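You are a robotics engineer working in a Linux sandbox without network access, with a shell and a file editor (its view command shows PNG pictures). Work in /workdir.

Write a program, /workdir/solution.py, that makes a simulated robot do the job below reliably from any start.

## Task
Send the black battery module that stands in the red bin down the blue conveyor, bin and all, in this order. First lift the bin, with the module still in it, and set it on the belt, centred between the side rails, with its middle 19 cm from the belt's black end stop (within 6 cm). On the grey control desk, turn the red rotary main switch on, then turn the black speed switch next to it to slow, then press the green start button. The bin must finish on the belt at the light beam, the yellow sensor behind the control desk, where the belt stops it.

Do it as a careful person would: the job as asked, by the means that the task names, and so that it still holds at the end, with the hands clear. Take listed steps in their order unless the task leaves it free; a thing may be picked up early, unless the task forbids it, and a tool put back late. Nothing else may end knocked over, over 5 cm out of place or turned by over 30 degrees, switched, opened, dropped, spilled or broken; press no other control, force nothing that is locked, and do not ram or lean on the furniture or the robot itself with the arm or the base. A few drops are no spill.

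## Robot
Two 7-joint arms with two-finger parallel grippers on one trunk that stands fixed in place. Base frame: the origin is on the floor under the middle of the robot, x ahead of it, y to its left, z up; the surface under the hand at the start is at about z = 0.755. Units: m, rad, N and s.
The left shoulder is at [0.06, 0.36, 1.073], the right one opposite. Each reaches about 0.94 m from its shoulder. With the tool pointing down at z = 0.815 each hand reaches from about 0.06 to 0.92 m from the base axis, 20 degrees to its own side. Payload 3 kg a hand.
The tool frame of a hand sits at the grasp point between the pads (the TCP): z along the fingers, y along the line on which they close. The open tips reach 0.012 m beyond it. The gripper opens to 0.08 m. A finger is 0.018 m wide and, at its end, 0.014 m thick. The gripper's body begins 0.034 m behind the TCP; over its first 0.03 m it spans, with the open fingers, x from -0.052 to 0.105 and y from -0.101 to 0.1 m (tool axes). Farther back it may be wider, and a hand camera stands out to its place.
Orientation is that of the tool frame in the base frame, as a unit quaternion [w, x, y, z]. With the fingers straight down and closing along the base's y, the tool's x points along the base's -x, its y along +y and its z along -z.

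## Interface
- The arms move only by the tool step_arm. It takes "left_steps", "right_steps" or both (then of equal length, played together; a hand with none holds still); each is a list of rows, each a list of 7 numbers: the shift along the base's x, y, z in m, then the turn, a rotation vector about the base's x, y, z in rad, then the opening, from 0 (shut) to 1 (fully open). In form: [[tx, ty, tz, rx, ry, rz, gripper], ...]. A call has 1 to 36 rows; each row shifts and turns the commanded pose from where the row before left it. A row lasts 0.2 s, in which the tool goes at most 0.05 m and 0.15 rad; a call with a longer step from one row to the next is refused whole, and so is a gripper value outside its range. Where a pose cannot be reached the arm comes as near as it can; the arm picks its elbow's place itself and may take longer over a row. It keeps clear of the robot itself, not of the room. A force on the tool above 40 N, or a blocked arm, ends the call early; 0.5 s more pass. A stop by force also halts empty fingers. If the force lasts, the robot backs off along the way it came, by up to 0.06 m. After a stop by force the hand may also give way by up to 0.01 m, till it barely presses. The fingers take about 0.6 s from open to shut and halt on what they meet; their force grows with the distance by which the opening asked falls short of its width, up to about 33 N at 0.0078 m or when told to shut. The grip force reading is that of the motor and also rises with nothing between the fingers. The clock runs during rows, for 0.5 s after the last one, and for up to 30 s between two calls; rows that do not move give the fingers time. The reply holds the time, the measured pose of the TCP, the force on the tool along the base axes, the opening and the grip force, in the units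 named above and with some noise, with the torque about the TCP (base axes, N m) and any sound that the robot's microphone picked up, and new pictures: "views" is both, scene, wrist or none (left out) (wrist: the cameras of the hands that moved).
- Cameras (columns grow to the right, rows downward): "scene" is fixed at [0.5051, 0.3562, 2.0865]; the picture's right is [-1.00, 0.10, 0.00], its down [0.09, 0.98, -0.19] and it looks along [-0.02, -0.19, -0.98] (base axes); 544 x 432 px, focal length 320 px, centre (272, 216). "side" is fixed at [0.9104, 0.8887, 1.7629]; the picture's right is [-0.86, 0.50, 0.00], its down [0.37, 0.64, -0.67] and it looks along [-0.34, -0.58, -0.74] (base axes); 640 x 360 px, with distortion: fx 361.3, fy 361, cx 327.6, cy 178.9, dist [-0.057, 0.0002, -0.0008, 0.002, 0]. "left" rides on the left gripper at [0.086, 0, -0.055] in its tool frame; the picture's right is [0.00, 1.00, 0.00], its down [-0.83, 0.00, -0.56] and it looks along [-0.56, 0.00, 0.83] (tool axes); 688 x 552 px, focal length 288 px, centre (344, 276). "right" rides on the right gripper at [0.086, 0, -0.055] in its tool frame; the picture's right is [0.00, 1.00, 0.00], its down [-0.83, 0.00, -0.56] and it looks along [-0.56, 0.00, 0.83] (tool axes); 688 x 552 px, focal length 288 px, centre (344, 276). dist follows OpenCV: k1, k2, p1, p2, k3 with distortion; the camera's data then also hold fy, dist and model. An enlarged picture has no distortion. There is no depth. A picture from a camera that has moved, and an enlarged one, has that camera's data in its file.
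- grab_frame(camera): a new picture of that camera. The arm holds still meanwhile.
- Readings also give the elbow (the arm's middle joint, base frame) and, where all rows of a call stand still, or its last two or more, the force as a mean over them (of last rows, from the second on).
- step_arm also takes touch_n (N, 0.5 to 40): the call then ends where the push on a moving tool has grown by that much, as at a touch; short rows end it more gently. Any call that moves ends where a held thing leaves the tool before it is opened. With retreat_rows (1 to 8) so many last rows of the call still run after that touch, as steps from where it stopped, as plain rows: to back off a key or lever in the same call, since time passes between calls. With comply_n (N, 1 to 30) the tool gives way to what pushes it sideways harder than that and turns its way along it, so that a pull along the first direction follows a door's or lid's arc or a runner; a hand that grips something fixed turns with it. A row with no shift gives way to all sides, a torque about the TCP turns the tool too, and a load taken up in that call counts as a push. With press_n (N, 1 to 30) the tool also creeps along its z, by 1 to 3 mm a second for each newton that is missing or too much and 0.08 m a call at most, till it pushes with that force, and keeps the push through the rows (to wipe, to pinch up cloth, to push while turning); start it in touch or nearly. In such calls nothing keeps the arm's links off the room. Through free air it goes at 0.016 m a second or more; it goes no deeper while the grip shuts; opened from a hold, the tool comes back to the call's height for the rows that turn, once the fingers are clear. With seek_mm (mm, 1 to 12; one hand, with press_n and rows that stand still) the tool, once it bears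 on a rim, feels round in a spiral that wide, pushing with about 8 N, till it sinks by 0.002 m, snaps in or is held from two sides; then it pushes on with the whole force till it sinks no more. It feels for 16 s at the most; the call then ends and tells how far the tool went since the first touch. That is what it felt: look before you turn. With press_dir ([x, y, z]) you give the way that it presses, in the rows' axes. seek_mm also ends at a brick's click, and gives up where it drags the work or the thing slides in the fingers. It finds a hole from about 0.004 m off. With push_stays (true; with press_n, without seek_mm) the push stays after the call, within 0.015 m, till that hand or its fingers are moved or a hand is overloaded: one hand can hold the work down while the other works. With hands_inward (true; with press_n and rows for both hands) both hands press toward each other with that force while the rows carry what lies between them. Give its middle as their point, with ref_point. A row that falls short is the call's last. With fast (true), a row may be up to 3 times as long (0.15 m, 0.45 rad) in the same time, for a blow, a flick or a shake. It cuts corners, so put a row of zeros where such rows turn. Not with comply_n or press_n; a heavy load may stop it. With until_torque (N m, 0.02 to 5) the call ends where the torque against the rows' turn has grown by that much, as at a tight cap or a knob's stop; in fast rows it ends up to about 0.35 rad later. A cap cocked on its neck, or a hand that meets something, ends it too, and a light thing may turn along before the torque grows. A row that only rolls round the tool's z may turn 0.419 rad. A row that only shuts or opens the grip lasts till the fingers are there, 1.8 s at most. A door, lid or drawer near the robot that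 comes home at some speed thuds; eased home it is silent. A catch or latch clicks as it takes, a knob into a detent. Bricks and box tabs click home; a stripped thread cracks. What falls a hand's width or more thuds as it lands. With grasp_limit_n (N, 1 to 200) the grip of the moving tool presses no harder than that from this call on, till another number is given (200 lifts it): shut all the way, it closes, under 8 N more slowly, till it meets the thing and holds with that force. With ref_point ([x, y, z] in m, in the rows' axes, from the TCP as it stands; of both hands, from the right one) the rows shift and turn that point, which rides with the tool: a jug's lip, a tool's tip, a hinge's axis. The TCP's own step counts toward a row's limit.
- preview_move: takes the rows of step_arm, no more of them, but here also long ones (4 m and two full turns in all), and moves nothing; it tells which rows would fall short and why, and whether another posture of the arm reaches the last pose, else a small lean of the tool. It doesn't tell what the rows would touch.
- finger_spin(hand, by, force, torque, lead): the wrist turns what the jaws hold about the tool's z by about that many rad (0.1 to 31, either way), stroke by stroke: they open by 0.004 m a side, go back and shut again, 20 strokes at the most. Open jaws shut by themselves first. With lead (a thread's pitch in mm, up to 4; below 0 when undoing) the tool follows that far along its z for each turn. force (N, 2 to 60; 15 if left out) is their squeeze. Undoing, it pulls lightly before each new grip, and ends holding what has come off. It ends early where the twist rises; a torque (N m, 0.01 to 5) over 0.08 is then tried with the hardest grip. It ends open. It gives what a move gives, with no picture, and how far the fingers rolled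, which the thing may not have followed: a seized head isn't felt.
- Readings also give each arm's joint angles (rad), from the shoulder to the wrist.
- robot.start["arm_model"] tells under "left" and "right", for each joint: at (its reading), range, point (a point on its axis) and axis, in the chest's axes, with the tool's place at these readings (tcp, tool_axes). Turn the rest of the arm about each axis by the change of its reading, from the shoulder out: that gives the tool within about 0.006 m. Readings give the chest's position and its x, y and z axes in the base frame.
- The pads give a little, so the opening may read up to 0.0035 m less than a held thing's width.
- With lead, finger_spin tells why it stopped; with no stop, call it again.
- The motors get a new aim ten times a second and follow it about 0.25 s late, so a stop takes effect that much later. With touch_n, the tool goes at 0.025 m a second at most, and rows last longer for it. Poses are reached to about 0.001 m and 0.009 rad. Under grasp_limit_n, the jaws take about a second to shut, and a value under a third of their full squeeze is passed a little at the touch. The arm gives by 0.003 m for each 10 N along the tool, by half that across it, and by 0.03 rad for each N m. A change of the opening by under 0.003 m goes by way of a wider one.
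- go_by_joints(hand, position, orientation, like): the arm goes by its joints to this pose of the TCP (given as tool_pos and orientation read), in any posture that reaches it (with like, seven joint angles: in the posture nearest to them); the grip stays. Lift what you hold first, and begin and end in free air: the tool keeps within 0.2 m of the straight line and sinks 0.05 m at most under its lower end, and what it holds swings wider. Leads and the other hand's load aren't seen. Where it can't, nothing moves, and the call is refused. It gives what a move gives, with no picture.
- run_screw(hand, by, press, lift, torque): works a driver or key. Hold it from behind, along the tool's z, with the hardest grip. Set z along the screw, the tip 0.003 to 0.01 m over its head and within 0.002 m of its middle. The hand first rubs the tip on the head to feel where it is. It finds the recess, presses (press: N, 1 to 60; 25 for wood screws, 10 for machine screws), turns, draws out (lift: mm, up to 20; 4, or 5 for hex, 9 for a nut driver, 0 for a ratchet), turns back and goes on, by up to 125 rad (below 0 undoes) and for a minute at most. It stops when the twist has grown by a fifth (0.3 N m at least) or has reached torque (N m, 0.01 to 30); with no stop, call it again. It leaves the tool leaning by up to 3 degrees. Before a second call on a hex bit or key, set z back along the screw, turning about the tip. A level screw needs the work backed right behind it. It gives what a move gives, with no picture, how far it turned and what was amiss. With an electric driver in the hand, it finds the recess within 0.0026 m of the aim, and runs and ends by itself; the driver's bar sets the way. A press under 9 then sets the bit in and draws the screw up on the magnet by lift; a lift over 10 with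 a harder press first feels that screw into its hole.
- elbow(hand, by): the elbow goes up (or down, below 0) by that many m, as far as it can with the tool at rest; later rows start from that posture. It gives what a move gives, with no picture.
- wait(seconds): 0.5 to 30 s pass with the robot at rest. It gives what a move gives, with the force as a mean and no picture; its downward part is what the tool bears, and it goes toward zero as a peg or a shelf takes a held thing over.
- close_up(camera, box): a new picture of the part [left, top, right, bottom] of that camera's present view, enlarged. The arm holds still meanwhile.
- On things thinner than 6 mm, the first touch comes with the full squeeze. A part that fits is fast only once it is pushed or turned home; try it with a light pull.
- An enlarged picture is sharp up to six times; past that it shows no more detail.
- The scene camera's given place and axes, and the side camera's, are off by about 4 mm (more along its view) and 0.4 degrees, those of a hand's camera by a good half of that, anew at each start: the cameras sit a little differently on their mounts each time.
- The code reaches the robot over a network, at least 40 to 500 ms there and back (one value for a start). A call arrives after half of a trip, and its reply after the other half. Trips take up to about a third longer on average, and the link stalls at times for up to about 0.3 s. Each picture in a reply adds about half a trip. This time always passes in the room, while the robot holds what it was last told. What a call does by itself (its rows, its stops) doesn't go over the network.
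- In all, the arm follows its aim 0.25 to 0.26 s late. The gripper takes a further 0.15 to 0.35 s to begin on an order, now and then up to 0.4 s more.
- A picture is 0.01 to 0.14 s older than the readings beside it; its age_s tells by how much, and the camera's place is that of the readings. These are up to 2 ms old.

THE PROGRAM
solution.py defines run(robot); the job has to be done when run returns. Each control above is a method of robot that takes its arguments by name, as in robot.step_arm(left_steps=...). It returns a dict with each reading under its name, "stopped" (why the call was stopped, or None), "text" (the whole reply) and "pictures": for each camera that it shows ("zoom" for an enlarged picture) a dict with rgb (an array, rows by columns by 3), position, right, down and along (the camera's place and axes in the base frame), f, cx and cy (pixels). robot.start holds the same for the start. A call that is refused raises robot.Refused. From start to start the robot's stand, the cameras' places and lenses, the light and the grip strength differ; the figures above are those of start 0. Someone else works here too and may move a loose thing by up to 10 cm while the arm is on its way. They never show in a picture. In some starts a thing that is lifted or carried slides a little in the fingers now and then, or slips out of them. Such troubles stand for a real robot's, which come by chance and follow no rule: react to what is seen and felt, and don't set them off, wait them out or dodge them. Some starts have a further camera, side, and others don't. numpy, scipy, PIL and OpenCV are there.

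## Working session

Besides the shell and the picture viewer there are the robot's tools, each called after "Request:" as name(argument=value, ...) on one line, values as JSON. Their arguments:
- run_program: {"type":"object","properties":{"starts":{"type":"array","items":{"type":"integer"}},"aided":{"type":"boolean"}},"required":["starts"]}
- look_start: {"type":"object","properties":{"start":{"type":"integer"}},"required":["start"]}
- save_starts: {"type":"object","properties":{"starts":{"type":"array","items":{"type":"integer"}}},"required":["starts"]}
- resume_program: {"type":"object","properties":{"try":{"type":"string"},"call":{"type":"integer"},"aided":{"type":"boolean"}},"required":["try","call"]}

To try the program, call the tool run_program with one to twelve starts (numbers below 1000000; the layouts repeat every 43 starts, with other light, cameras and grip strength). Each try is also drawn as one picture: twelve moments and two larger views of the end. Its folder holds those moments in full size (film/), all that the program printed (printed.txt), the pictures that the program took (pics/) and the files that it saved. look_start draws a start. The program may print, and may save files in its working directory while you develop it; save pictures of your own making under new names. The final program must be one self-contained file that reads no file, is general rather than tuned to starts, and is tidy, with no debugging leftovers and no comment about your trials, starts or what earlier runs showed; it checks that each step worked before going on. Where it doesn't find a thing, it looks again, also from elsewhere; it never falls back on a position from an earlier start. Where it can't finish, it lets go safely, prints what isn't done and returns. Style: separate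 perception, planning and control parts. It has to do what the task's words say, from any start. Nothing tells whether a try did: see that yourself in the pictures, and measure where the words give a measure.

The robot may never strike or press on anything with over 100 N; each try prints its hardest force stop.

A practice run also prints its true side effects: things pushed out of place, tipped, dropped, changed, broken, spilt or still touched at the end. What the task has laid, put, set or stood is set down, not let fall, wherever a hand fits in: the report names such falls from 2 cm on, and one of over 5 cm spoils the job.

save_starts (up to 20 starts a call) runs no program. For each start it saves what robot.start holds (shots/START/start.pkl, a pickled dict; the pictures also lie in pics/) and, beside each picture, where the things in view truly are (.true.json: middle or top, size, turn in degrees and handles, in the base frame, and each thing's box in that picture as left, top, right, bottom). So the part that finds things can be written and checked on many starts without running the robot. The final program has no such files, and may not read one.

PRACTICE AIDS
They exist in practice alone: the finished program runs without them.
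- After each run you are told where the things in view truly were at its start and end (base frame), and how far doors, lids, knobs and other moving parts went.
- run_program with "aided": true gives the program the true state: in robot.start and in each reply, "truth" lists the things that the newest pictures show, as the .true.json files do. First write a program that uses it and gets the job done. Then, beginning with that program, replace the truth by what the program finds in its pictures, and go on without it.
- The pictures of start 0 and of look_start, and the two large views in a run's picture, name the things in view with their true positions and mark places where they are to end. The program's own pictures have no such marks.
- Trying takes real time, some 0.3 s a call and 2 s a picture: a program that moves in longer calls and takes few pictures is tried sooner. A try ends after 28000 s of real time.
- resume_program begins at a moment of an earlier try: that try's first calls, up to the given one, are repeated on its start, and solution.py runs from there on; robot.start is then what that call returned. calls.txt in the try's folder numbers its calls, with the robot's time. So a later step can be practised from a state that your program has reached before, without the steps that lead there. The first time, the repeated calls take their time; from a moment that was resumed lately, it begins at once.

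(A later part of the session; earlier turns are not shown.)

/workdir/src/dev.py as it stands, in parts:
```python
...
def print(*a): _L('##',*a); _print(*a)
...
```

Request:
run_program(starts=[103,112,121,125,140,156], aided=false)

```text
start 103: the program ran to its end; ended at 229 s after 114 calls; force stops 0; side effects: none; picture: runs/020_start103/film.png
truly, at the start (base frame, m): reject bin middle [0.58, 0.65, 0.831], turned 0.0 degrees; conveyor loading spot top [0.835, 0.23, 0.76], turned -90.0 degrees; bench main switch middle [0.505, -0.49, 0.769], turned to -45.0 degrees (shut -45.0, open 45.0); belt speed switch middle [0.505, -0.42, 0.769], turned to 45.0 degrees (shut -45.0, open 45.0); belt start button middle [0.505, -0.21, 0.765], slid to -0.0 (shut 0.0, open 0.004); conveyor light beam top [0.835, -0.37, 0.76], turned -90.0 degrees; belt direction switch middle [0.505, -0.345, 0.769], turned to 45.0 degrees (shut -45.0, open 45.0); belt stop button middle [0.505, -0.27, 0.765], slid to -0.0 (shut 0.0, open 0.004); test button middle [0.525, -0.05, 0.75], slid to -0.0 (shut 0.0, open 0.004); bench emergency stop middle [0.6, -0.47, 0.789], slid to 0.0 (shut 0.0, open 0.008)
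truly, at the end (base frame, m): reject bin middle [0.833, -0.308, 0.82], turned 0.0 degrees; conveyor loading spot top [0.835, 0.23, 0.76], turned -90.0 degrees; bench main switch middle [0.505, -0.49, 0.769], turned to 44.8 degrees (shut -45.0, open 45.0); belt speed switch middle [0.505, -0.42, 0.769], turned to -45.0 degrees (shut -45.0, open 45.0); belt start button middle [0.505, -0.21, 0.765], slid to -0.0 (shut 0.0, open 0.004); conveyor light beam top [0.835, -0.37, 0.76], turned -90.0 degrees; bench emergency stop middle [0.6, -0.47, 0.789], slid to 0.0 (shut 0.0, open 0.008); belt direction switch middle [0.505, -0.345, 0.769], turned to 45.0 degrees (shut -45.0, open 45.0); belt stop button middle [0.505, -0.27, 0.765], slid to -0.0 (shut 0.0, open 0.004); rag middle [0.62, 0.31, 0.708], its own corners [[0.557, 0.374, 0.706], [0.556, 0.368, 0.708], [0.56, 0.368, 0.709], [0.563, 0.372, 0.711]], 27% lying open; battery module middle [0.833, -0.238, 0.844], turned -90.0 degrees
truly, parts that move: bench main switch turns from -45 (shut) to 45 (open) degrees: -45 at the start, -45 to 44.8 on the way, 44.8 at the end; belt speed switch turns from -45 (shut) to 45 (open) degrees: 45 at the start, -45 to 45 on the way, -45 at the end; belt start button slides from 0 (shut) to 4 (open) mm: -0 at the start, -0 to 2.9 on the way, -0 at the end; belt direction switch turns from -45 (shut) to 45 (open) degrees: 45 at the start, 45 to 45 on the way, 45 at the end; belt stop button slides from 0 (shut) to 4 (open) mm: -0 at the start, -0 to -0 on the way, -0 at the end; test button slides from 0 (shut) to 4 (open) mm: -0 at the start, -0 to -0 on the way, -0 at the end; bench emergency stop slides from 0 (shut) to 8 (open) mm: 0 at the start, 0 to 0 on the way, 0 at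 the end; charger switch turns from -45 (shut) to 45 (open) degrees: -45 at the start, -45 to -45 on the way, -45 at the end
Done: the bin stands on the belt at the light beam.

start 112: the program ran to its end; ended at 197 s after 114 calls; force stops 0; side effects: none; picture: runs/020_start112/film.png
truly, at the start (base frame, m): reject bin middle [0.58, 0.65, 0.831], turned 0.0 degrees; conveyor loading spot top [0.835, 0.23, 0.76], turned -90.0 degrees; bench main switch middle [0.505, -0.49, 0.769], turned to -45.0 degrees (shut -45.0, open 45.0); belt speed switch middle [0.505, -0.42, 0.769], turned to 45.0 degrees (shut -45.0, open 45.0); belt start button middle [0.505, -0.21, 0.765], slid to -0.0 (shut 0.0, open 0.004); conveyor light beam top [0.835, -0.37, 0.76], turned -90.0 degrees; bench emergency stop middle [0.6, -0.47, 0.789], slid to 0.0 (shut 0.0, open 0.008); belt direction switch middle [0.505, -0.345, 0.769], turned to 45.0 degrees (shut -45.0, open 45.0); belt stop button middle [0.505, -0.27, 0.765], slid to -0.0 (shut 0.0, open 0.004); test button middle [0.525, -0.05, 0.75], slid to -0.0 (shut 0.0, open 0.004)
truly, at the end (base frame, m): reject bin middle [0.834, -0.306, 0.82], turned 2.0 degrees; conveyor loading spot top [0.835, 0.23, 0.76], turned -90.0 degrees; bench main switch middle [0.505, -0.49, 0.769], turned to 44.8 degrees (shut -45.0, open 45.0); belt speed switch middle [0.505, -0.42, 0.769], turned to -45.0 degrees (shut -45.0, open 45.0); belt start button middle [0.505, -0.21, 0.765], slid to -0.0 (shut 0.0, open 0.004); conveyor light beam top [0.835, -0.37, 0.76], turned -90.0 degrees; bench emergency stop middle [0.6, -0.47, 0.789], slid to 0.0 (shut 0.0, open 0.008); belt direction switch middle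 [0.505, -0.345, 0.769], turned to 45.0 degrees (shut -45.0, open 45.0); belt stop button middle [0.505, -0.27, 0.765], slid to -0.0 (shut 0.0, open 0.004); rag middle [0.62, 0.31, 0.708], its own corners [[0.557, 0.374, 0.706], [0.556, 0.368, 0.708], [0.56, 0.368, 0.709], [0.563, 0.372, 0.711]], 27% lying open; battery module middle [0.832, -0.236, 0.844], turned -88.0 degrees
truly, parts that move: bench main switch turns from -45 (shut) to 45 (open) degrees: -45 at the start, -45 to 44.8 on the way, 44.8 at the end; belt speed switch turns from -45 (shut) to 45 (open) degrees: 45 at the start, -45 to 45 on the way, -45 at the end; belt start button slides from 0 (shut) to 4 (open) mm: -0 at the start, -0 to 3.1 on the way, -0 at the end; bench emergency stop slides from 0 (shut) to 8 (open) mm: 0 at the start, 0 to 0 on the way, 0 at the end; belt direction switch turns from -45 (shut) to 45 (open) degrees: 45 at the start, 45 to 45 on the way, 45 at the end; belt stop button slides from 0 (shut) to 4 (open) mm: -0 at the start, -0 to -0 on the way, -0 at the end; test button slides from 0 (shut) to 4 (open) mm: -0 at the start, -0 to -0 on the way, -0 at the end; charger switch turns from -45 (shut) to 45 (open) degrees: -45 at the start, -45 to -45 on the way, -45 at the end
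Done: the bin stands on the belt at the light beam.

start 121: the program ran to its end; ended at 178 s after 114 calls; force stops 0; side effects: none; picture: runs/020_start121/film.png
truly, at the start (base frame, m): reject bin middle [0.58, 0.7, 0.831], turned 0.0 degrees; conveyor loading spot top [0.835, 0.28, 0.76], turned -90.0 degrees; bench main switch middle [0.505, -0.44, 0.769], turned to -45.0 degrees (shut -45.0, open 45.0); belt speed switch middle [0.505, -0.37, 0.769], turned to 45.0 degrees (shut -45.0, open 45.0); belt start button middle [0.505, -0.16, 0.765], slid to -0.0 (shut 0.0, open 0.004); conveyor light beam top [0.835, -0.32, 0.76], turned -90.0 degrees; belt direction switch middle [0.505, -0.295, 0.769], turned to 45.0 degrees (shut -45.0, open 45.0); bench emergency stop middle [0.6, -0.42, 0.789], slid to 0.0 (shut 0.0, open 0.008); belt stop button middle [0.505, -0.22, 0.765], slid to -0.0 (shut 0.0, open 0.004); battery module middle [0.58, 0.77, 0.855], turned -90.0 degrees
truly, at the end (base frame, m): reject bin middle [0.834, -0.257, 0.82], turned 0.0 degrees; conveyor loading spot top [0.835, 0.28, 0.76], turned -90.0 degrees; bench main switch middle [0.505, -0.44, 0.769], turned to 44.9 degrees (shut -45.0, open 45.0); belt speed switch middle [0.505, -0.37, 0.769], turned to -44.9 degrees (shut -45.0, open 45.0); belt start button middle [0.505, -0.16, 0.765], slid to -0.0 (shut 0.0, open 0.004); conveyor light beam top [0.835, -0.32, 0.76], turned -90.0 degrees; bench emergency stop middle [0.6, -0.42, 0.789], slid to 0.0 (shut 0.0, open 0.008); belt direction switch middle [0.505, -0.295, 0.769], turned to 45.0 degrees (shut -45.0, open 45.0); belt stop button middle [0.505, -0.22, 0.765], slid to -0.0 (shut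 0.0, open 0.004); rag middle [0.62, 0.36, 0.708], its own corners [[0.557, 0.424, 0.706], [0.556, 0.418, 0.708], [0.56, 0.418, 0.709], [0.563, 0.422, 0.711]], 27% lying open; battery module middle [0.833, -0.187, 0.844], turned -90.0 degrees
truly, parts that move: bench main switch turns from -45 (shut) to 45 (open) degrees: -45 at the start, -45 to 44.9 on the way, 44.9 at the end; belt speed switch turns from -45 (shut) to 45 (open) degrees: 45 at the start, -44.9 to 45 on the way, -44.9 at the end; belt start button slides from 0 (shut) to 4 (open) mm: -0 at the start, -0 to 3.1 on the way, -0 at the end; belt direction switch turns from -45 (shut) to 45 (open) degrees: 45 at the start, 45 to 45 on the way, 45 at the end; bench emergency stop slides from 0 (shut) to 8 (open) mm: 0 at the start, 0 to 0 on the way, 0 at the end; belt stop button slides from 0 (shut) to 4 (open) mm: -0 at the start, -0 to -0 on the way, -0 at the end; test button slides from 0 (shut) to 4 (open) mm: -0 at the start, -0 to -0 on the way, -0 at the end; sprung contact pin slides from 0 (shut) to 3 (open) mm: -0 at the start, -0 to -0 on the way, -0 at the end
Done: the bin stands on the belt at the light beam.

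start 125: the program ran to its end; ended at 196 s after 115 calls; force stops 1, the hardest at 40 N; side effects: none; picture: runs/020_start125/film.png
truly, at the start (base frame, m): reject bin middle [0.58, 0.65, 0.831], turned 0.0 degrees; conveyor loading spot top [0.835, 0.23, 0.76], turned -90.0 degrees; bench main switch middle [0.505, -0.49, 0.769], turned to -45.0 degrees (shut -45.0, open 45.0); belt speed switch middle [0.505, -0.42, 0.769], turned to 45.0 degrees (shut -45.0, open 45.0); belt start button middle [0.505, -0.21, 0.765], slid to -0.0 (shut 0.0, open 0.004); conveyor light beam top [0.835, -0.37, 0.76], turned -90.0 degrees; test button middle [0.525, -0.05, 0.75], slid to -0.0 (shut 0.0, open 0.004); belt direction switch middle [0.505, -0.345, 0.769], turned to 45.0 degrees (shut -45.0, open 45.0); belt stop button middle [0.505, -0.27, 0.765], slid to -0.0 (shut 0.0, open 0.004); bench emergency stop middle [0.6, -0.47, 0.789], slid to 0.0 (shut 0.0, open 0.008); rag middle [0.62, 0.31, 0.708], its own corners [[0.557, 0.374, 0.706], [0.556, 0.368, 0.708], [0.56, 0.368, 0.709], [0.563, 0.372, 0.711]], 27% lying open
truly, at the end (base frame, m): reject bin middle [0.831, -0.306, 0.82], turned 1.0 degrees; conveyor loading spot top [0.835, 0.23, 0.76], turned -90.0 degrees; bench main switch middle [0.505, -0.49, 0.769], turned to 45.0 degrees (shut -45.0, open 45.0); belt speed switch middle [0.505, -0.42, 0.769], turned to -45.0 degrees (shut -45.0, open 45.0); belt start button middle [0.505, -0.21, 0.765], slid to -0.0 (shut 0.0, open 0.004); conveyor light beam top [0.835, -0.37, 0.76], turned -90.0 degrees; bench emergency stop middle [0.6, -0.47, 0.789], slid to 0.0 (shut 0.0, open 0.008); belt direction switch middle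 [0.505, -0.345, 0.769], turned to 45.0 degrees (shut -45.0, open 45.0); belt stop button middle [0.505, -0.27, 0.765], slid to -0.0 (shut 0.0, open 0.004); rag middle [0.62, 0.31, 0.708], its own corners [[0.557, 0.374, 0.706], [0.556, 0.368, 0.708], [0.56, 0.368, 0.709], [0.563, 0.372, 0.711]], 27% lying open
truly, parts that move: bench main switch turns from -45 (shut) to 45 (open) degrees: -45 at the start, -45 to 45 on the way, 45 at the end; belt speed switch turns from -45 (shut) to 45 (open) degrees: 45 at the start, -45 to 45 on the way, -45 at the end; belt start button slides from 0 (shut) to 4 (open) mm: -0 at the start, -0 to 2.1 on the way, -0 at the end; test button slides from 0 (shut) to 4 (open) mm: -0 at the start, -0 to -0 on the way, -0 at the end; belt direction switch turns from -45 (shut) to 45 (open) degrees: 45 at the start, 45 to 45 on the way, 45 at the end; belt stop button slides from 0 (shut) to 4 (open) mm: -0 at the start, -0 to -0 on the way, -0 at the end; bench emergency stop slides from 0 (shut) to 8 (open) mm: 0 at the start, 0 to 0 on the way, 0 at the end; charger switch turns from -45 (shut) to 45 (open) degrees: -45 at the start, -45 to -45 on the way, -45 at the end
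Done: the bin stands on the belt at the light beam.

start 140: the program ran to its end; ended at 206 s after 114 calls; force stops 0; side effects: none; picture: runs/020_start140/film.png
truly, at the start (base frame, m): reject bin middle [0.58, 0.65, 0.831], turned 0.0 degrees; conveyor loading spot top [0.835, 0.23, 0.76], turned -90.0 degrees; bench main switch middle [0.505, -0.49, 0.769], turned to -45.0 degrees (shut -45.0, open 45.0); belt speed switch middle [0.505, -0.42, 0.769], turned to 45.0 degrees (shut -45.0, open 45.0); belt start button middle [0.505, -0.21, 0.765], slid to -0.0 (shut 0.0, open 0.004); conveyor light beam top [0.835, -0.37, 0.76], turned -90.0 degrees; bench emergency stop middle [0.6, -0.47, 0.789], slid to 0.0 (shut 0.0, open 0.008); battery module middle [0.58, 0.72, 0.855], turned -90.0 degrees; belt direction switch middle [0.505, -0.345, 0.769], turned to 45.0 degrees (shut -45.0, open 45.0); belt stop button middle [0.505, -0.27, 0.765], slid to -0.0 (shut 0.0, open 0.004); small wooden pallet middle [0.65, 0.7, 0.738], turned -90.0 degrees; rag middle [0.62, 0.31, 0.708], its own corners [[0.557, 0.374, 0.706], [0.556, 0.368, 0.708], [0.56, 0.368, 0.709], [0.563, 0.372, 0.711]], 27% lying open
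truly, at the end (base frame, m): reject bin middle [0.834, -0.308, 0.82], turned 0.0 degrees; conveyor loading spot top [0.835, 0.23, 0.76], turned -90.0 degrees; bench main switch middle [0.505, -0.49, 0.769], turned to 45.0 degrees (shut -45.0, open 45.0); belt speed switch middle [0.505, -0.42, 0.769], turned to -44.9 degrees (shut -45.0, open 45.0); belt start button middle [0.505, -0.21, 0.765], slid to -0.0 (shut 0.0, open 0.004); conveyor light beam top [0.835, -0.37, 0.76], turned -90.0 degrees; bench emergency stop middle [0.6, -0.47, 0.789], slid to 0.0 (shut 0.0, open 0.008); belt direction switch middle [0.505, -0.345, 0.769], turned to 45.0 degrees (shut -45.0, open 45.0); belt stop button middle [0.505, -0.27, 0.765], slid to -0.0 (shut 0.0, open 0.004); rag middle [0.62, 0.31, 0.708], its own corners [[0.557, 0.374, 0.706], [0.556, 0.368, 0.708], [0.56, 0.368, 0.709], [0.563, 0.372, 0.711]], 27% lying open
truly, parts that move: bench main switch turns from -45 (shut) to 45 (open) degrees: -45 at the start, -45 to 45 on the way, 45 at the end; belt speed switch turns from -45 (shut) to 45 (open) degrees: 45 at the start, -44.9 to 45 on the way, -44.9 at the end; belt start button slides from 0 (shut) to 4 (open) mm: -0 at the start, -0 to 3.1 on the way, -0 at the end; bench emergency stop slides from 0 (shut) to 8 (open) mm: 0 at the start, 0 to 0 on the way, 0 at the end; belt direction switch turns from -45 (shut) to 45 (open) degrees: 45 at the start, 45 to 45 on the way, 45 at the end; belt stop button slides from 0 (shut) to 4 (open) mm: -0 at the start, -0 to -0 on the way, -0 at the end; test button slides from 0 (shut) to 4 (open) mm: -0 at the start, -0 to -0 on the way, -0 at the end; sprung contact pin slides from 0 (shut) to 3 (open) mm: -0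 at the start, -0 to -0 on the way, -0 at the end
Done: the bin stands on the belt at the light beam.

start 156: the program ran to its end; ended at 181 s after 115 calls; force stops 0; side effects: none; picture: runs/020_start156/film.png
truly, at the start (base frame, m): reject bin middle [0.58, 0.6, 0.831], turned 0.0 degrees; conveyor loading spot top [0.835, 0.18, 0.76], turned -90.0 degrees; bench main switch middle [0.505, -0.54, 0.769], turned to -45.0 degrees (shut -45.0, open 45.0); belt speed switch middle [0.505, -0.47, 0.769], turned to 45.0 degrees (shut -45.0, open 45.0); belt start button middle [0.505, -0.26, 0.765], slid to -0.0 (shut 0.0, open 0.004); conveyor light beam top [0.835, -0.42, 0.76], turned -90.0 degrees; belt direction switch middle [0.505, -0.395, 0.769], turned to 45.0 degrees (shut -45.0, open 45.0); belt stop button middle [0.505, -0.32, 0.765], slid to -0.0 (shut 0.0, open 0.004); bench emergency stop middle [0.6, -0.52, 0.789], slid to 0.0 (shut 0.0, open 0.008); test button middle [0.525, -0.1, 0.75], slid to -0.0 (shut 0.0, open 0.004)
truly, at the end (base frame, m): reject bin middle [0.836, -0.357, 0.82], turned 0.0 degrees; conveyor loading spot top [0.835, 0.18, 0.76], turned -90.0 degrees; bench main switch middle [0.505, -0.54, 0.769], turned to 45.0 degrees (shut -45.0, open 45.0); belt speed switch middle [0.505, -0.47, 0.769], turned to -44.6 degrees (shut -45.0, open 45.0); belt start button middle [0.505, -0.26, 0.765], slid to -0.0 (shut 0.0, open 0.004); conveyor light beam top [0.835, -0.42, 0.76], turned -90.0 degrees; bench emergency stop middle [0.6, -0.52, 0.789], slid to 0.0 (shut 0.0, open 0.008); belt direction switch middle [0.505, -0.395, 0.769], turned to 45.0 degrees (shut -45.0, open 45.0); belt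 stop button middle [0.505, -0.32, 0.765], slid to -0.0 (shut 0.0, open 0.004); battery module middle [0.835, -0.286, 0.844], turned -90.0 degrees
truly, parts that move: bench main switch turns from -45 (shut) to 45 (open) degrees: -45 at the start, -45 to 45 on the way, 45 at the end; belt speed switch turns from -45 (shut) to 45 (open) degrees: 45 at the start, -44.7 to 45 on the way, -44.6 at the end; belt start button slides from 0 (shut) to 4 (open) mm: -0 at the start, -0 to 3.1 on the way, -0 at the end; belt direction switch turns from -45 (shut) to 45 (open) degrees: 45 at the start, 45 to 45 on the way, 45 at the end; belt stop button slides from 0 (shut) to 4 (open) mm: -0 at the start, -0 to -0 on the way, -0 at the end; bench emergency stop slides from 0 (shut) to 8 (open) mm: 0 at the start, 0 to 0 on the way, 0 at the end; test button slides from 0 (shut) to 4 (open) mm: -0 at the start, -0 to -0 on the way, -0 at the end; charger switch turns from -45 (shut) to 45 (open) degrees: -45 at the start, -45 to -45 on the way, -45 at the end
Done: the bin stands on the belt at the light beam.
```

```bash
cd /workdir && ls runs/020_start125 && cat runs/020_start125/printed.txt && cut -c1-220 runs/020_start125/calls.txt | tail -n 45; grep -n -i "stop" runs/020_start125/calls.txt | cut -c1-300
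```

```text
calls.txt
film
film.png
pics
printed.txt
solution.py
Done: the bin stands on the belt at the light beam.
71 108.0 s grab_frame
72 110.2 s step_arm
73 110.4 s grab_frame
74 113.9 s step_arm
75 114.1 s grab_frame
76 116.6 s step_arm
77 117.9 s step_arm
78 120.0 s step_arm
79 124.2 s step_arm
80 126.5 s step_arm
81 130.9 s step_arm
82 133.0 s step_arm
83 134.6 s step_arm
84 135.9 s step_arm
85 136.2 s grab_frame
86 139.7 s step_arm
87 139.9 s grab_frame
88 143.4 s step_arm
89 143.7 s grab_frame
90 145.6 s step_arm
91 146.9 s step_arm
92 148.3 s step_arm
93 152.7 s step_arm
94 155.0 s step_arm
95 159.4 s step_arm
96 161.3 s step_arm
97 162.9 s step_arm
98 164.2 s step_arm
99 164.5 s grab_frame
100 166.8 s step_arm
101 167.0 s grab_frame
102 170.4 s step_arm
103 170.7 s grab_frame
104 173.3 s step_arm
105 175.3 s step_arm
106 176.4 s step_arm
107 180.5 s step_arm
108 181.9 s step_arm
109 184.0 s step_arm
110 186.7 s step_arm
111 190.5 s wait
112 190.7 s grab_frame
113 194.7 s wait
114 194.9 s grab_frame
115 195.3 s grab_frame
```

View /workdir/runs/020_start125/film.png

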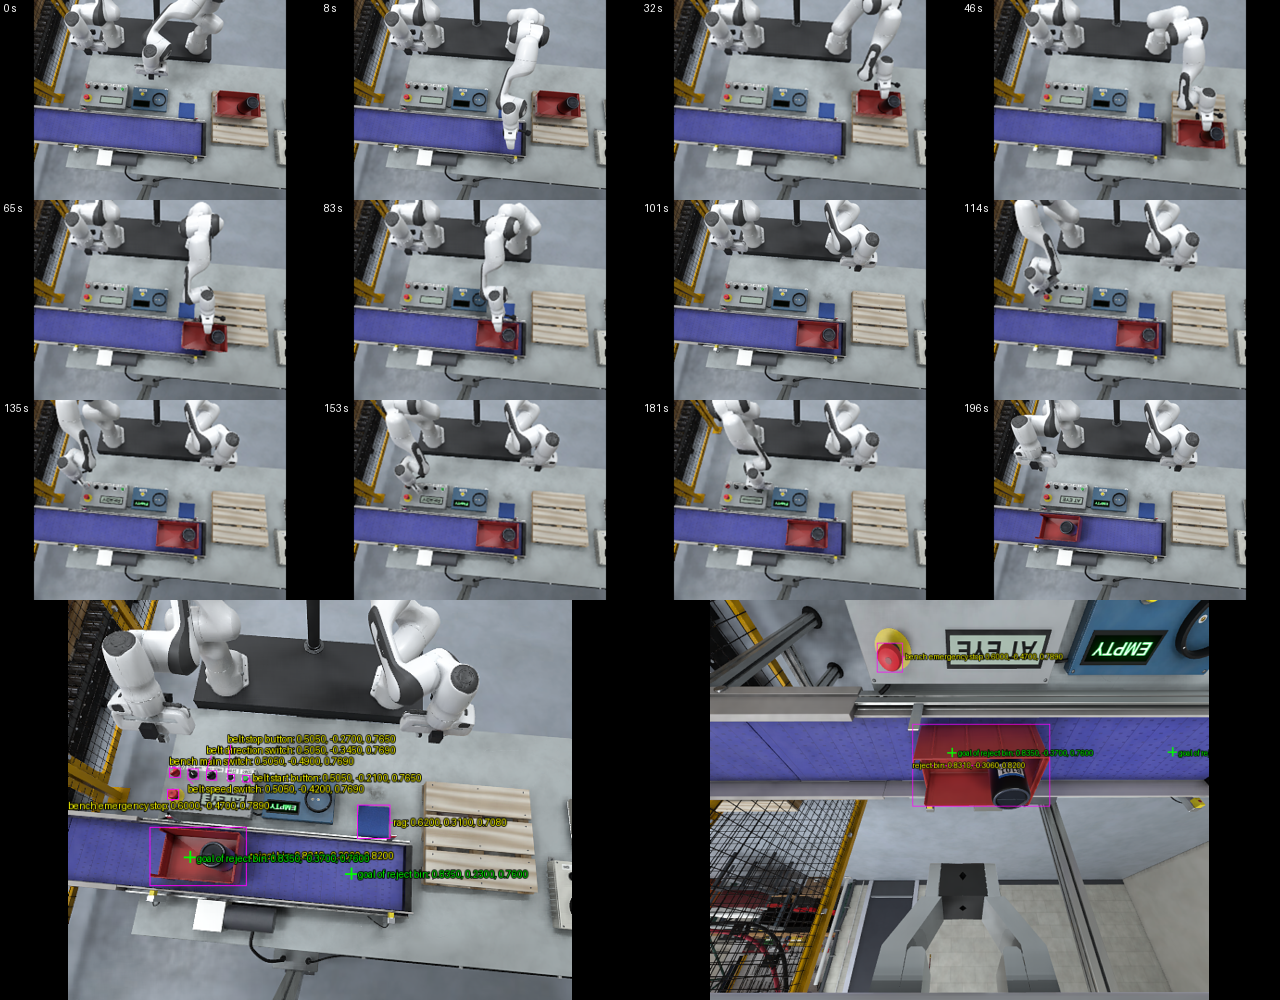

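```bash
cd /workdir && cp solution.py solution_clean_v2.py && cat src/dev.py && cat mk.sh && ./mk.sh dev && ls runs/020_start125/pics | head -60
```

```text
# DEV LOGGING
_log=open('log.txt','w')
def _L(*a): _log.write(' '.join(str(x) for x in a)+'\n'); _log.flush()
_print=print
def print(*a): _L('##',*a); _print(*a)
_T={}
class _Spy:
    def __init__(s,r): s._r=r; s.start=r.start; s.Refused=r.Refused; s.n=0
    def __getattr__(s,name):
        fn=getattr(s._r,name)
        def call(**k):
            r=fn(**k); s.n+=1
            t=r.get('truth')
            if t:
                t=t.get('things',t) if isinstance(t,dict) else t
                _T.clear(); _T.update({x['name']:x for x in t})
            if name=='grab_frame': _L(s.n,'pic',k['camera']); return r
            h='right' if 'right_steps' in k else 'left'
            heard=[l for l in r['text'].split('\n') if l.startswith('heard')]
            _L(s.n,name[:4],h[0],'t',r['clock'],'p',r[h+'_tool_pos'],'F',r[h+'_ft_force'],'M',r[h+'_moment'],'gap',r[h+'_finger_gap'],r[h+'_grip_force'],{a:b for a,b in k.items() if 'steps' not in a} or '',(r['stopped'] or '')[:100],*heard)
            return r
        return call
def _fmt(p): return None if p is None else '%s rot %s'%(p.origin.round(4).tolist(),np.degrees(p.rotation.as_rotvec()).round(1).tolist())
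def _tb():
    b=_T.get('reject bin'); m=_T.get('battery module')
    return (b and 'TRUE c %s yaw %s tilt %s foot %s'%(b['centre'],b['yaw'],b['tilt'],b['foot_top_z'][0]) or '')+(m and ' mod %s'%m['centre'] or '')
def _wrap(name,fmt,obj=None):
    f=globals()[name] if obj is None else getattr(obj,name)
    def g(*a,**k):
        r=f(*a,**k); _L('   =',name,fmt(r,a)); return r
    if obj is None: globals()[name]=g
    else: setattr(obj,name,g)
def _c(p): return p and 'c %s rot %s foot %.3f'%(p.to_base([0,0,.06]).round(4).tolist(),np.degrees(p.rotation.as_rotvec()).round(1).tolist(),p.to_base(BIN_FACES[0])[:,2].min())
_wrap('measure_bin',lambda r,a:'%s %s'%(_c(r),_tb()))
_wrap('find_module',lambda r,a:r if r is None else r.round(4))
_wrap('measure_belt',lambda r,a:r and '%s hw %.4f'%(_fmt(r.pose),r.half_width))
_wrap('measure_desk',lambda r,a:r and [x.round(4).tolist() for x in (r.main_switch,r.speed_switch,r.start_button)])
_wrap('read_knob',lambda r,a:r and (r.centre.round(4).tolist(),r.pointer))
_wrap('centre_of_turn',lambda r,a:r.round(4))
_wrap('spot_sensor',lambda r,a:r)
_wrap('plan_grasp',lambda r,a:r.origin.round(4))
_wrap('watch_hold',lambda r,a:'%s grip-in-bin %s %s'%(_c(a[0].bin),a[0].held.inverse().origin.round(4).tolist(),_tb()),Loader)
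_wrap('track_bin',lambda r,a:'agree %.2f'%r[1])
_run=run
def run(robot): _run(_Spy(robot))

#!/bin/bash
cd /workdir
cat src/p0_head.py src/p1_percep.py src/p2_plan.py src/p3_ctrl.py > solution.py
[ "$1" = dev ] && cat src/dev.py $2 >> solution.py
python -c "import ast;ast.parse(open('solution.py').read())"
000_left.json
000_left.png
000_right.json
000_right.png
000_scene.json
000_scene.png
000_side.json
000_side.png
001_scene.json
001_scene.png
003_left.json
003_left.png
006_left.json
006_left.png
007_scene.json
007_scene.png
010_left.json
010_left.png
014_left.json
014_left.png
016_left.json
016_left.png
021_left.json
021_left.png
023_left.json
023_left.png
026_left.json
026_left.png
028_left.json
028_left.png
031_left.json
031_left.png
033_left.json
033_left.png
036_left.json
036_left.png
038_left.json
038_left.png
041_left.json
041_left.png
043_left.json
043_left.png
045_left.json
045_left.png
048_left.json
048_left.png
050_left.json
050_left.png
053_left.json
053_left.png
055_left.json
055_left.png
058_left.json
058_left.png
060_left.json
060_left.png
063_left.json
063_left.png
065_left.json
065_left.png
```

Request:
run_program(starts=[125], aided=true)

```text
start 125: the program ran to its end; ended at 195 s after 118 calls; force stops 0; side effects: none; picture: runs/021_start125/film.png
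truly, at the start (base frame, m): reject bin middle [0.58, 0.65, 0.831], turned 0.0 degrees; conveyor loading spot top [0.835, 0.23, 0.76], turned -90.0 degrees; bench main switch middle [0.505, -0.49, 0.769], turned to -45.0 degrees (shut -45.0, open 45.0); belt speed switch middle [0.505, -0.42, 0.769], turned to 45.0 degrees (shut -45.0, open 45.0); belt start button middle [0.505, -0.21, 0.765], slid to -0.0 (shut 0.0, open 0.004); conveyor light beam top [0.835, -0.37, 0.76], turned -90.0 degrees; test button middle [0.525, -0.05, 0.75], slid to -0.0 (shut 0.0, open 0.004); belt direction switch middle [0.505, -0.345, 0.769], turned to 45.0 degrees (shut -45.0, open 45.0); belt stop button middle [0.505, -0.27, 0.765], slid to -0.0 (shut 0.0, open 0.004); bench emergency stop middle [0.6, -0.47, 0.789], slid to 0.0 (shut 0.0, open 0.008); rag middle [0.62, 0.31, 0.708], its own corners [[0.557, 0.374, 0.706], [0.556, 0.368, 0.708], [0.56, 0.368, 0.709], [0.563, 0.372, 0.711]], 27% lying open
truly, at the end (base frame, m): reject bin middle [0.834, -0.307, 0.82], turned 1.0 degrees; conveyor loading spot top [0.835, 0.23, 0.76], turned -90.0 degrees; bench main switch middle [0.505, -0.49, 0.769], turned to 44.9 degrees (shut -45.0, open 45.0); belt speed switch middle [0.505, -0.42, 0.769], turned to -44.7 degrees (shut -45.0, open 45.0); belt start button middle [0.505, -0.21, 0.765], slid to -0.0 (shut 0.0, open 0.004); conveyor light beam top [0.835, -0.37, 0.76], turned -90.0 degrees; bench emergency stop middle [0.6, -0.47, 0.789], slid to 0.0 (shut 0.0, open 0.008); belt direction switch middle [0.505, -0.345, 0.769], turned to 45.0 degrees (shut -45.0, open 45.0); belt stop button middle [0.505, -0.27, 0.765], slid to -0.0 (shut 0.0, open 0.004); rag middle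 [0.62, 0.31, 0.708], its own corners [[0.557, 0.374, 0.706], [0.556, 0.368, 0.708], [0.56, 0.368, 0.709], [0.563, 0.372, 0.711]], 27% lying open; battery module middle [0.833, -0.236, 0.844], turned -89.0 degrees
truly, parts that move: bench main switch turns from -45 (shut) to 45 (open) degrees: -45 at the start, -45 to 45 on the way, 44.9 at the end; belt speed switch turns from -45 (shut) to 45 (open) degrees: 45 at the start, -44.7 to 45 on the way, -44.7 at the end; belt start button slides from 0 (shut) to 4 (open) mm: -0 at the start, -0 to 3.1 on the way, -0 at the end; test button slides from 0 (shut) to 4 (open) mm: -0 at the start, -0 to -0 on the way, -0 at the end; belt direction switch turns from -45 (shut) to 45 (open) degrees: 45 at the start, 45 to 45 on the way, 45 at the end; belt stop button slides from 0 (shut) to 4 (open) mm: -0 at the start, -0 to -0 on the way, -0 at the end; bench emergency stop slides from 0 (shut) to 8 (open) mm: 0 at the start, 0 to 0 on the way, 0 at the end; charger switch turns from -45 (shut) to 45 (open) degrees: -45 at the start, -45 to -45 on the way, -45 at the end
Trying again: the bin doesn't hang in the fingers as it should.
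Done: the bin stands on the belt at the light beam.
```

```bash
cd /workdir && grep -n -B14 -A12 "Trying again" runs/021_start125/log.txt | cut -c1-230; echo ...; tail -n 24 runs/021_start125/log.txt | cut -c1-230; paste <(awk '{print $1,$2,$4}' runs/020_start125/calls.txt) <(awk '{print $1,$2,$4}' runs/020_start112/calls.txt) | awk 'NR>1{printf "%s %s %.1f | %s %.1f\n",$1,$3,$2-a,$6,$5-b} {a=$2;b=$5}' | tail -n 22
cat > solution.py <<'E'
def run(robot):
    print(robot.start["stopped"])
    print(robot.start["text"][:900])
E
```

```text
100-   = track_bin agree 0.36
101-   = watch_hold c [0.8327, 0.2644, 0.8602] rot [-1.4, -0.6, -1.1] foot 0.796 grip-in-bin [-0.0851, 0.0194, 0.0966] TRUE c [0.832, 0.264, 0.865] yaw 0.0 tilt 1 foot 0.803 mod [0.832, 0.335, 0.889]
102-55 step l t 83.1 p [0.7487, 0.2518, 0.8721] F [-0.3, -0.3, -10.0] M [-0.28, 0.83, 0.01] gap 0.0126 23.4 {'touch_n': 5} 
103-56 pic left
104-   = track_bin agree 0.35
105-57 pic left
106-   = track_bin agree 0.33
107-58 wait l t 85.1 p [0.7487, 0.2519, 0.8719] F [0.3, 0.9, -10.5] M [-0.23, 0.86, 0.02] gap 0.0126 22.9 {'seconds': 0.5} 
108-59 step l t 87.2 p [0.7488, 0.2522, 0.8523] F [-1.2, -0.8, -6.0] M [0.03, 1.02, 0.16] gap 0.0125 22.8 {'touch_n': 8.5} stopped in row 7 (left hand): the force on the tool changed by as much as was asked; the commanded p
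109-60 wait l t 88.5 p [0.7492, 0.2521, 0.8523] F [0.5, -0.5, -6.1] M [0.06, 0.84, -0.02] gap 0.0126 23.3 {'seconds': 0.5} 
110-61 step l t 90.0 p [0.7493, 0.2525, 0.8524] F [0.0, 3.3, -4.5] M [0.13, 0.79, 0.07] gap 0.0126 22.7  
111-62 step l t 91.6 p [0.7493, 0.2524, 0.8524] F [0.2, 2.9, 1.4] M [0.12, 0.82, 0.11] gap 0.0127 23.3  
112-63 step l t 93.9 p [0.7491, 0.2524, 0.8524] F [0.1, -0.5, 0.2] M [0.01, -0.01, -0.04] gap 0.0483 0.1  
113-64 step l t 96.8 p [0.7492, 0.2525, 0.9991] F [-0.5, 0.0, 0.0] M [0.01, -0.01, -0.02] gap 0.0483 0.0  
114:## Trying again: the bin doesn't hang in the fingers as it should.
115-65 step l t 97.8 p [0.7484, 0.2516, 1.0057] F [0.1, -0.1, 0.2] M [-0.04, -0.02, -0.01] gap 0.0483 0.1  
116-66 step l t 99.1 p [0.8341, 0.2196, 1.0674] F [-0.7, 0.6, -1.2] M [0.01, -0.03, 0.0] gap 0.0483 0.1  
117-67 pic left
118-   = measure_bin c [0.834, 0.2252, 0.8266] rot [-0.0, 0.0, 1.1] foot 0.767 TRUE c [0.834, 0.231, 0.82] yaw 1.0 tilt 0 foot 0.76 mod [0.833, 0.302, 0.844]
119-   = find_module [-0.001  0.073]
120-68 step l t 103.0 p [0.4168, 0.4182, 1.0864] F [-0.3, 0.5, -0.8] M [0.02, -0.04, -0.01] gap 0.0483 0.0  
121-69 pic scene
122-70 step r t 105.1 p [0.5569, -0.288, 1.0012] F [0.5, 1.7, 0.0] M [-0.01, -0.04, -0.02] gap 0.0801 0.1  
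123-71 pic right
124-72 step r t 107.0 p [0.5546, -0.4149, 0.9996] F [0.6, 0.7, 0.2] M [-0.05, 0.01, -0.01] gap 0.0801 0.1  
125-73 pic right
126-   = read_knob ([0.5033, -0.4899, 0.7874], 45.0)
...
101 step r t 164.8 p [0.5688, -0.3593, 0.8639] F [0.0, 0.4, 0.0] M [0.02, 0.0, -0.02] gap 0.024 0.0  
102 pic right
   = read_knob ([0.5025, -0.4208, 0.7894], 44.0)
103 step r t 167.3 p [0.5634, -0.148, 0.8406] F [-0.4, -0.6, 0.5] M [0.01, 0.01, 0.0] gap 0.024 0.0  
104 pic right
105 step r t 170.8 p [0.5627, -0.2706, 0.8445] F [-0.5, -0.4, 1.1] M [-0.01, -0.01, 0.01] gap 0.024 0.0  
106 pic right
   = centre_of_turn [ 0.5052 -0.2102  0.7674]
107 step r t 173.5 p [0.5627, -0.2705, 0.8445] F [0.0, 0.9, -0.3] M [0.0, 0.04, 0.03] gap 0.0 5.0  
108 step r t 175.5 p [0.5031, -0.2095, 0.842] F [-0.8, 0.5, 0.9] M [0.02, -0.01, -0.07] gap 0.0 4.5  
109 step r t 176.6 p [0.5073, -0.2096, 0.8055] F [-0.7, -0.6, 0.4] M [-0.02, -0.02, 0.03] gap 0.0 4.9  
110 step r t 180.9 p [0.5052, -0.21, 0.7794] F [-0.5, 0.2, 2.8] M [-0.04, 0.01, 0.02] gap 0.0 4.4 {'touch_n': 8} stopped in row 18 (right hand): the force on the tool changed by as much as was asked; the commanded heard: click
111 step r t 182.3 p [0.5034, -0.2101, 0.8405] F [-0.5, -0.3, -0.5] M [0.03, 0.03, 0.0] gap 0.0 4.3  
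112 step r t 184.4 p [0.5027, -0.21, 1.0041] F [0.3, 1.1, -0.6] M [0.0, 0.01, 0.02] gap 0.0 4.8  
113 step r t 186.5 p [0.5575, -0.3473, 1.1799] F [0.4, -0.9, -0.1] M [0.0, -0.02, 0.0] gap 0.0 4.9  
114 wait l t 190.2 p [0.417, 0.4183, 1.0874] F [0.2, -0.7, 0.2] M [-0.03, -0.01, 0.0] gap 0.0483 0.0 {'seconds': 3.0} 
115 pic right
   = measure_bin c [0.834, -0.3059, 0.8237] rot [-0.0, -0.0, 0.6] foot 0.764 TRUE c [0.834, -0.307, 0.82] yaw 1.0 tilt 0 foot 0.76 mod [0.833, -0.236, 0.844]
116 wait l t 194.4 p [0.417, 0.4183, 1.0874] F [-0.7, 0.1, 0.6] M [0.05, -0.04, 0.03] gap 0.0483 0.0 {'seconds': 3.0} 
117 pic right
   = measure_bin c [0.834, -0.3059, 0.8237] rot [-0.0, 0.0, 0.6] foot 0.764 TRUE c [0.834, -0.307, 0.82] yaw 1.0 tilt 0 foot 0.76 mod [0.833, -0.236, 0.844]
118 pic scene
   = spot_sensor -0.8741618571728623
## Done: the bin stands on the belt at the light beam.
94 step_arm 2.3 | step_arm 4.3
95 step_arm 4.4 | step_arm 2.1
96 step_arm 1.9 | step_arm 1.6
97 step_arm 1.6 | step_arm 1.4
98 step_arm 1.3 | grab_frame 0.2
99 grab_frame 0.3 | step_arm 2.3
100 step_arm 2.3 | grab_frame 0.3
101 grab_frame 0.2 | step_arm 3.3
102 step_arm 3.4 | grab_frame 0.2
103 grab_frame 0.3 | step_arm 2.9
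104 step_arm 2.6 | step_arm 2.0
105 step_arm 2.0 | step_arm 1.2
106 step_arm 1.1 | step_arm 3.9
107 step_arm 4.1 | step_arm 1.4
108 step_arm 1.4 | step_arm 2.2
109 step_arm 2.1 | step_arm 1.9
110 step_arm 2.7 | wait 3.8
111 wait 3.8 | grab_frame 0.2
112 grab_frame 0.2 | wait 4.0
113 wait 4.0 | grab_frame 0.3
114 grab_frame 0.2 | grab_frame 0.5
115 grab_frame 0.4 |  -196.8
```

Request:
resume_program(try="020_start125", call=107)

```text
start 125: the program ran to its end; ended at 181 s after 0 calls; force stops 1, the hardest at 40 N; side effects: belt go is still touched; picture: runs/022_start125/film.png
truly, at the start (base frame, m): reject bin middle [0.58, 0.65, 0.831], turned 0.0 degrees; conveyor loading spot top [0.835, 0.23, 0.76], turned -90.0 degrees; bench main switch middle [0.505, -0.49, 0.769], turned to -45.0 degrees (shut -45.0, open 45.0); belt speed switch middle [0.505, -0.42, 0.769], turned to 45.0 degrees (shut -45.0, open 45.0); belt start button middle [0.505, -0.21, 0.765], slid to -0.0 (shut 0.0, open 0.004); conveyor light beam top [0.835, -0.37, 0.76], turned -90.0 degrees; test button middle [0.525, -0.05, 0.75], slid to -0.0 (shut 0.0, open 0.004); belt direction switch middle [0.505, -0.345, 0.769], turned to 45.0 degrees (shut -45.0, open 45.0); belt stop button middle [0.505, -0.27, 0.765], slid to -0.0 (shut 0.0, open 0.004); bench emergency stop middle [0.6, -0.47, 0.789], slid to 0.0 (shut 0.0, open 0.008); rag middle [0.62, 0.31, 0.708], its own corners [[0.557, 0.374, 0.706], [0.556, 0.368, 0.708], [0.56, 0.368, 0.709], [0.563, 0.372, 0.711]], 27% lying open
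truly, at the end (base frame, m): reject bin middle [0.831, 0.15, 0.82], turned 1.0 degrees; conveyor loading spot top [0.835, 0.23, 0.76], turned -90.0 degrees; bench main switch middle [0.505, -0.49, 0.769], turned to 45.0 degrees (shut -45.0, open 45.0); belt speed switch middle [0.505, -0.42, 0.769], turned to -45.0 degrees (shut -45.0, open 45.0); belt start button middle [0.505, -0.21, 0.762], slid to 0.0028 (shut 0.0, open 0.004); conveyor light beam top [0.835, -0.37, 0.76], turned -90.0 degrees; belt stop button middle [0.505, -0.27, 0.765], slid to -0.0 (shut 0.0, open 0.004); belt direction switch middle [0.505, -0.345, 0.769], turned to 45.0 degrees (shut -45.0, open 45.0); test button middle [0.525, -0.05, 0.75], slid to -0.0 (shut 0.0, open 0.004); bench emergency stop middle [0.6, -0.47, 0.789], slid to 0.0 (shut 0.0, open 0.008); rag middle [0.62, 0.31, 0.708], its own corners [[0.557, 0.374, 0.706], [0.556, 0.368, 0.708], [0.56, 0.368, 0.709], [0.563, 0.372, 0.711]], 27% lying open
truly, parts that move: bench main switch turns from -45 (shut) to 45 (open) degrees: -45 at the start, -45 to 45 on the way, 45 at the end; belt speed switch turns from -45 (shut) to 45 (open) degrees: 45 at the start, -45 to 45 on the way, -45 at the end; belt start button slides from 0 (shut) to 4 (open) mm: -0 at the start, -0 to 2.8 on the way, 2.8 at the end; test button slides from 0 (shut) to 4 (open) mm: -0 at the start, -0 to -0 on the way, -0 at the end; belt direction switch turns from -45 (shut) to 45 (open) degrees: 45 at the start, 45 to 45 on the way, 45 at the end; belt stop button slides from 0 (shut) to 4 (open) mm: -0 at the start, -0 to -0 on the way, -0 at the end; bench emergency stop slides from 0 (shut) to 8 (open) mm: 0 at the start, 0 to 0 on the way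, 0 at the end; charger switch turns from -45 (shut) to 45 (open) degrees: -45 at the start, -45 to -45 on the way, -45 at the end
stopped in row 17 (right hand): the force on the tool passed its limit at 40 N (the readings are from after the stop); the commanded pose is now the measured one
clock: 180.5
left_tool_pos: [0.4204, 0.4196, 1.0816]
left_orientation: [0.001, -0.001, 1.0, 0.001]
left_ft_force: [0.4, 0.0, 0.1]
left_moment: [0.01, -0.01, 0.02]
left_finger_gap: 0.0482
left_grip_force: 0.1
left_joint angles: [2.142, 0.791, -2.414, 2.576, 0.52, 1.253, -0.614]
left_elbow: [0.0091, 0.175, 1.3375]
right_tool_pos: [0.5062, -0.2106, 0.7792]
right_orientation: [-0.001, 0.002, 1.0, 0.0]
right_ft_force: [-0.4, -0.7, 1.6]
right_moment: [-0.01, 0.04, 0.05]
right_finger_gap: 0.0
right_grip_force: 0.1
right_joint angles: [0.229, 0.396, 0.077, 2.466, -0.105, 0.281, 0.403]
right_elbow: [0.2505, -0.3089, 1.3344]
right joints allow a turn about the tool's z of: [2.618, -4.712]
chest position: [0.0001, 0.0001, 1.0731]
chest axes: [[1.0, 0.0, 0.0], [0.0, 1.0, 0.0], [0.0, 0.0, 1.0]]
heard: click
stops so far: 1, the hardest at 40 N
stopped in row 17 (right hand): the force on the tool pas
```

```bash
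cd /workdir && ./mk.sh && wc -l solution.py && for d in runs/017* runs/018* runs/019* runs/021*; do echo "$d: $(grep -o 'agree [0-9.]*' $d/log.txt | awk '{printf "%s ",$2}')"; done | cut -c1-220; ls runs/021_start125/pics | grep png | sed -n 10,26p
```

```text
1182 solution.py
runs/017_start11: 0.80 0.74 0.78 0.80 0.79 0.78 0.76 0.74 0.67 0.72 0.74 0.66 0.62 0.67 0.69 0.71 0.74 0.61 0.56 
runs/017_start13: 0.80 0.78 0.78 0.76 0.74 0.74 0.76 0.73 0.70 0.77 0.76 0.59 0.61 0.61 0.64 0.72 0.71 0.58 0.66 
runs/017_start14: 0.79 0.78 0.76 0.72 0.77 0.76 0.72 0.71 0.63 0.68 0.70 0.62 0.62 0.67 0.66 0.66 0.68 0.56 0.58 
runs/017_start15: 0.79 0.78 0.81 0.81 0.75 0.80 0.74 0.74 0.65 0.73 0.74 0.69 0.64 0.68 0.68 0.72 0.81 0.71 0.74 
runs/017_start16: 0.76 0.76 0.83 0.77 0.77 0.76 0.74 0.70 0.70 0.71 0.71 0.66 0.62 0.67 0.67 0.76 0.75 0.75 0.73 
runs/017_start7: 0.79 0.74 0.76 0.52 0.74 0.76 0.79 0.78 0.76 0.78 0.71 0.69 0.63 0.65 0.69 0.64 0.62 0.58 0.57 0.62 0.62 0.64 0.66 0.57 0.56 
runs/018_start19: 0.75 0.70 0.71 0.73 0.71 0.72 0.73 0.67 0.60 0.66 0.70 0.67 0.66 0.65 0.66 0.72 0.62 0.61 0.68 0.66 0.62 0.68 0.67 0.66 
runs/018_start20: 0.79 0.80 0.82 0.81 0.81 0.80 0.76 0.74 0.70 0.71 0.75 0.60 0.66 0.64 0.72 0.67 0.69 0.71 0.71 0.68 0.62 0.70 
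runs/018_start21: 0.77 0.74 0.74 0.78 0.78 0.77 0.71 0.70 0.63 0.68 0.69 0.65 0.59 0.56 0.53 0.52 0.59 0.58 0.62 0.64 0.61 0.72 0.43 0.56 
runs/018_start22: 0.79 0.78 0.77 0.73 0.77 0.74 0.71 0.67 0.65 0.67 0.44 0.70 0.73 0.72 0.68 0.65 0.62 0.62 0.64 0.67 0.71 0.65 0.61 
runs/018_start23: 0.80 0.80 0.80 0.81 0.79 0.81 0.74 0.72 0.70 0.74 0.77 0.65 0.61 0.69 0.71 0.44 0.57 0.70 0.75 0.73 0.69 0.74 0.55 0.55 
runs/018_start24: 0.80 0.72 0.74 0.75 0.72 0.77 0.79 0.73 0.71 0.73 0.74 0.72 0.67 0.73 0.73 0.73 0.41 0.54 0.60 0.73 0.75 0.74 0.49 0.58 
runs/018_start25: 0.73 0.76 0.74 0.73 0.73 0.72 0.69 0.69 0.65 0.67 0.70 0.61 0.65 0.66 0.73 0.65 0.62 0.65 0.69 0.67 0.72 0.69 0.61 0.60 
runs/018_start28: 0.81 0.82 0.82 0.82 0.81 0.84 0.76 0.74 0.69 0.74 0.73 0.69 0.65 0.67 0.76 0.70 0.39 0.57 0.66 0.74 0.75 0.78 0.73 
runs/019_start29: 0.80 0.76 0.78 0.79 0.77 0.76 0.68 0.63 0.72 0.76 0.78 0.80 0.80 0.79 0.74 0.74 0.70 0.71 0.72 0.67 0.64 0.70 0.74 0.73 0.73 0.73 0.73 
runs/019_start30: 0.80 0.83 0.84 0.79 0.81 0.80 0.79 0.65 0.66 0.79 0.77 0.82 0.78 0.73 0.78 0.74 0.68 0.71 0.75 0.70 0.66 0.68 0.68 0.72 0.76 0.67 0.69 
runs/019_start31: 0.80 0.78 0.73 0.76 0.79 0.77 0.72 0.76 0.77 0.77 0.75 0.76 0.76 0.77 0.71 0.67 0.72 0.74 0.62 0.64 0.66 0.68 0.64 0.70 0.61 0.57 
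runs/019_start33: 0.79 0.79 0.78 0.75 0.77 0.76 0.75 0.69 0.76 0.77 0.77 0.71 0.67 0.68 0.71 0.65 0.65 0.67 0.72 0.69 0.73 0.68 0.71 
runs/019_start34: 0.78 0.78 0.76 0.77 0.77 0.72 0.74 0.72 0.72 0.76 0.72 0.73 0.66 0.70 0.73 0.62 0.60 0.70 0.69 0.70 0.71 0.56 0.58 
runs/019_start37: 0.74 0.75 0.76 0.78 0.73 0.76 0.74 0.71 0.78 0.81 0.75 0.74 0.75 0.75 0.76 0.70 0.62 0.65 0.67 0.62 0.58 0.67 0.64 0.54 0.71 0.61 0.57 
runs/021_start125: 0.75 0.72 0.71 0.73 0.72 0.69 0.66 0.71 0.68 0.64 0.60 0.62 0.65 0.57 0.58 0.60 0.54 0.45 0.36 0.35 0.33 
014_left.png
017_left.png
022_left.png
025_left.png
027_left.png
029_left.png
032_left.png
034_left.png
037_left.png
039_left.png
042_left.png
044_left.png
047_left.png
049_left.png
051_left.png
054_left.png
057_left.png
```

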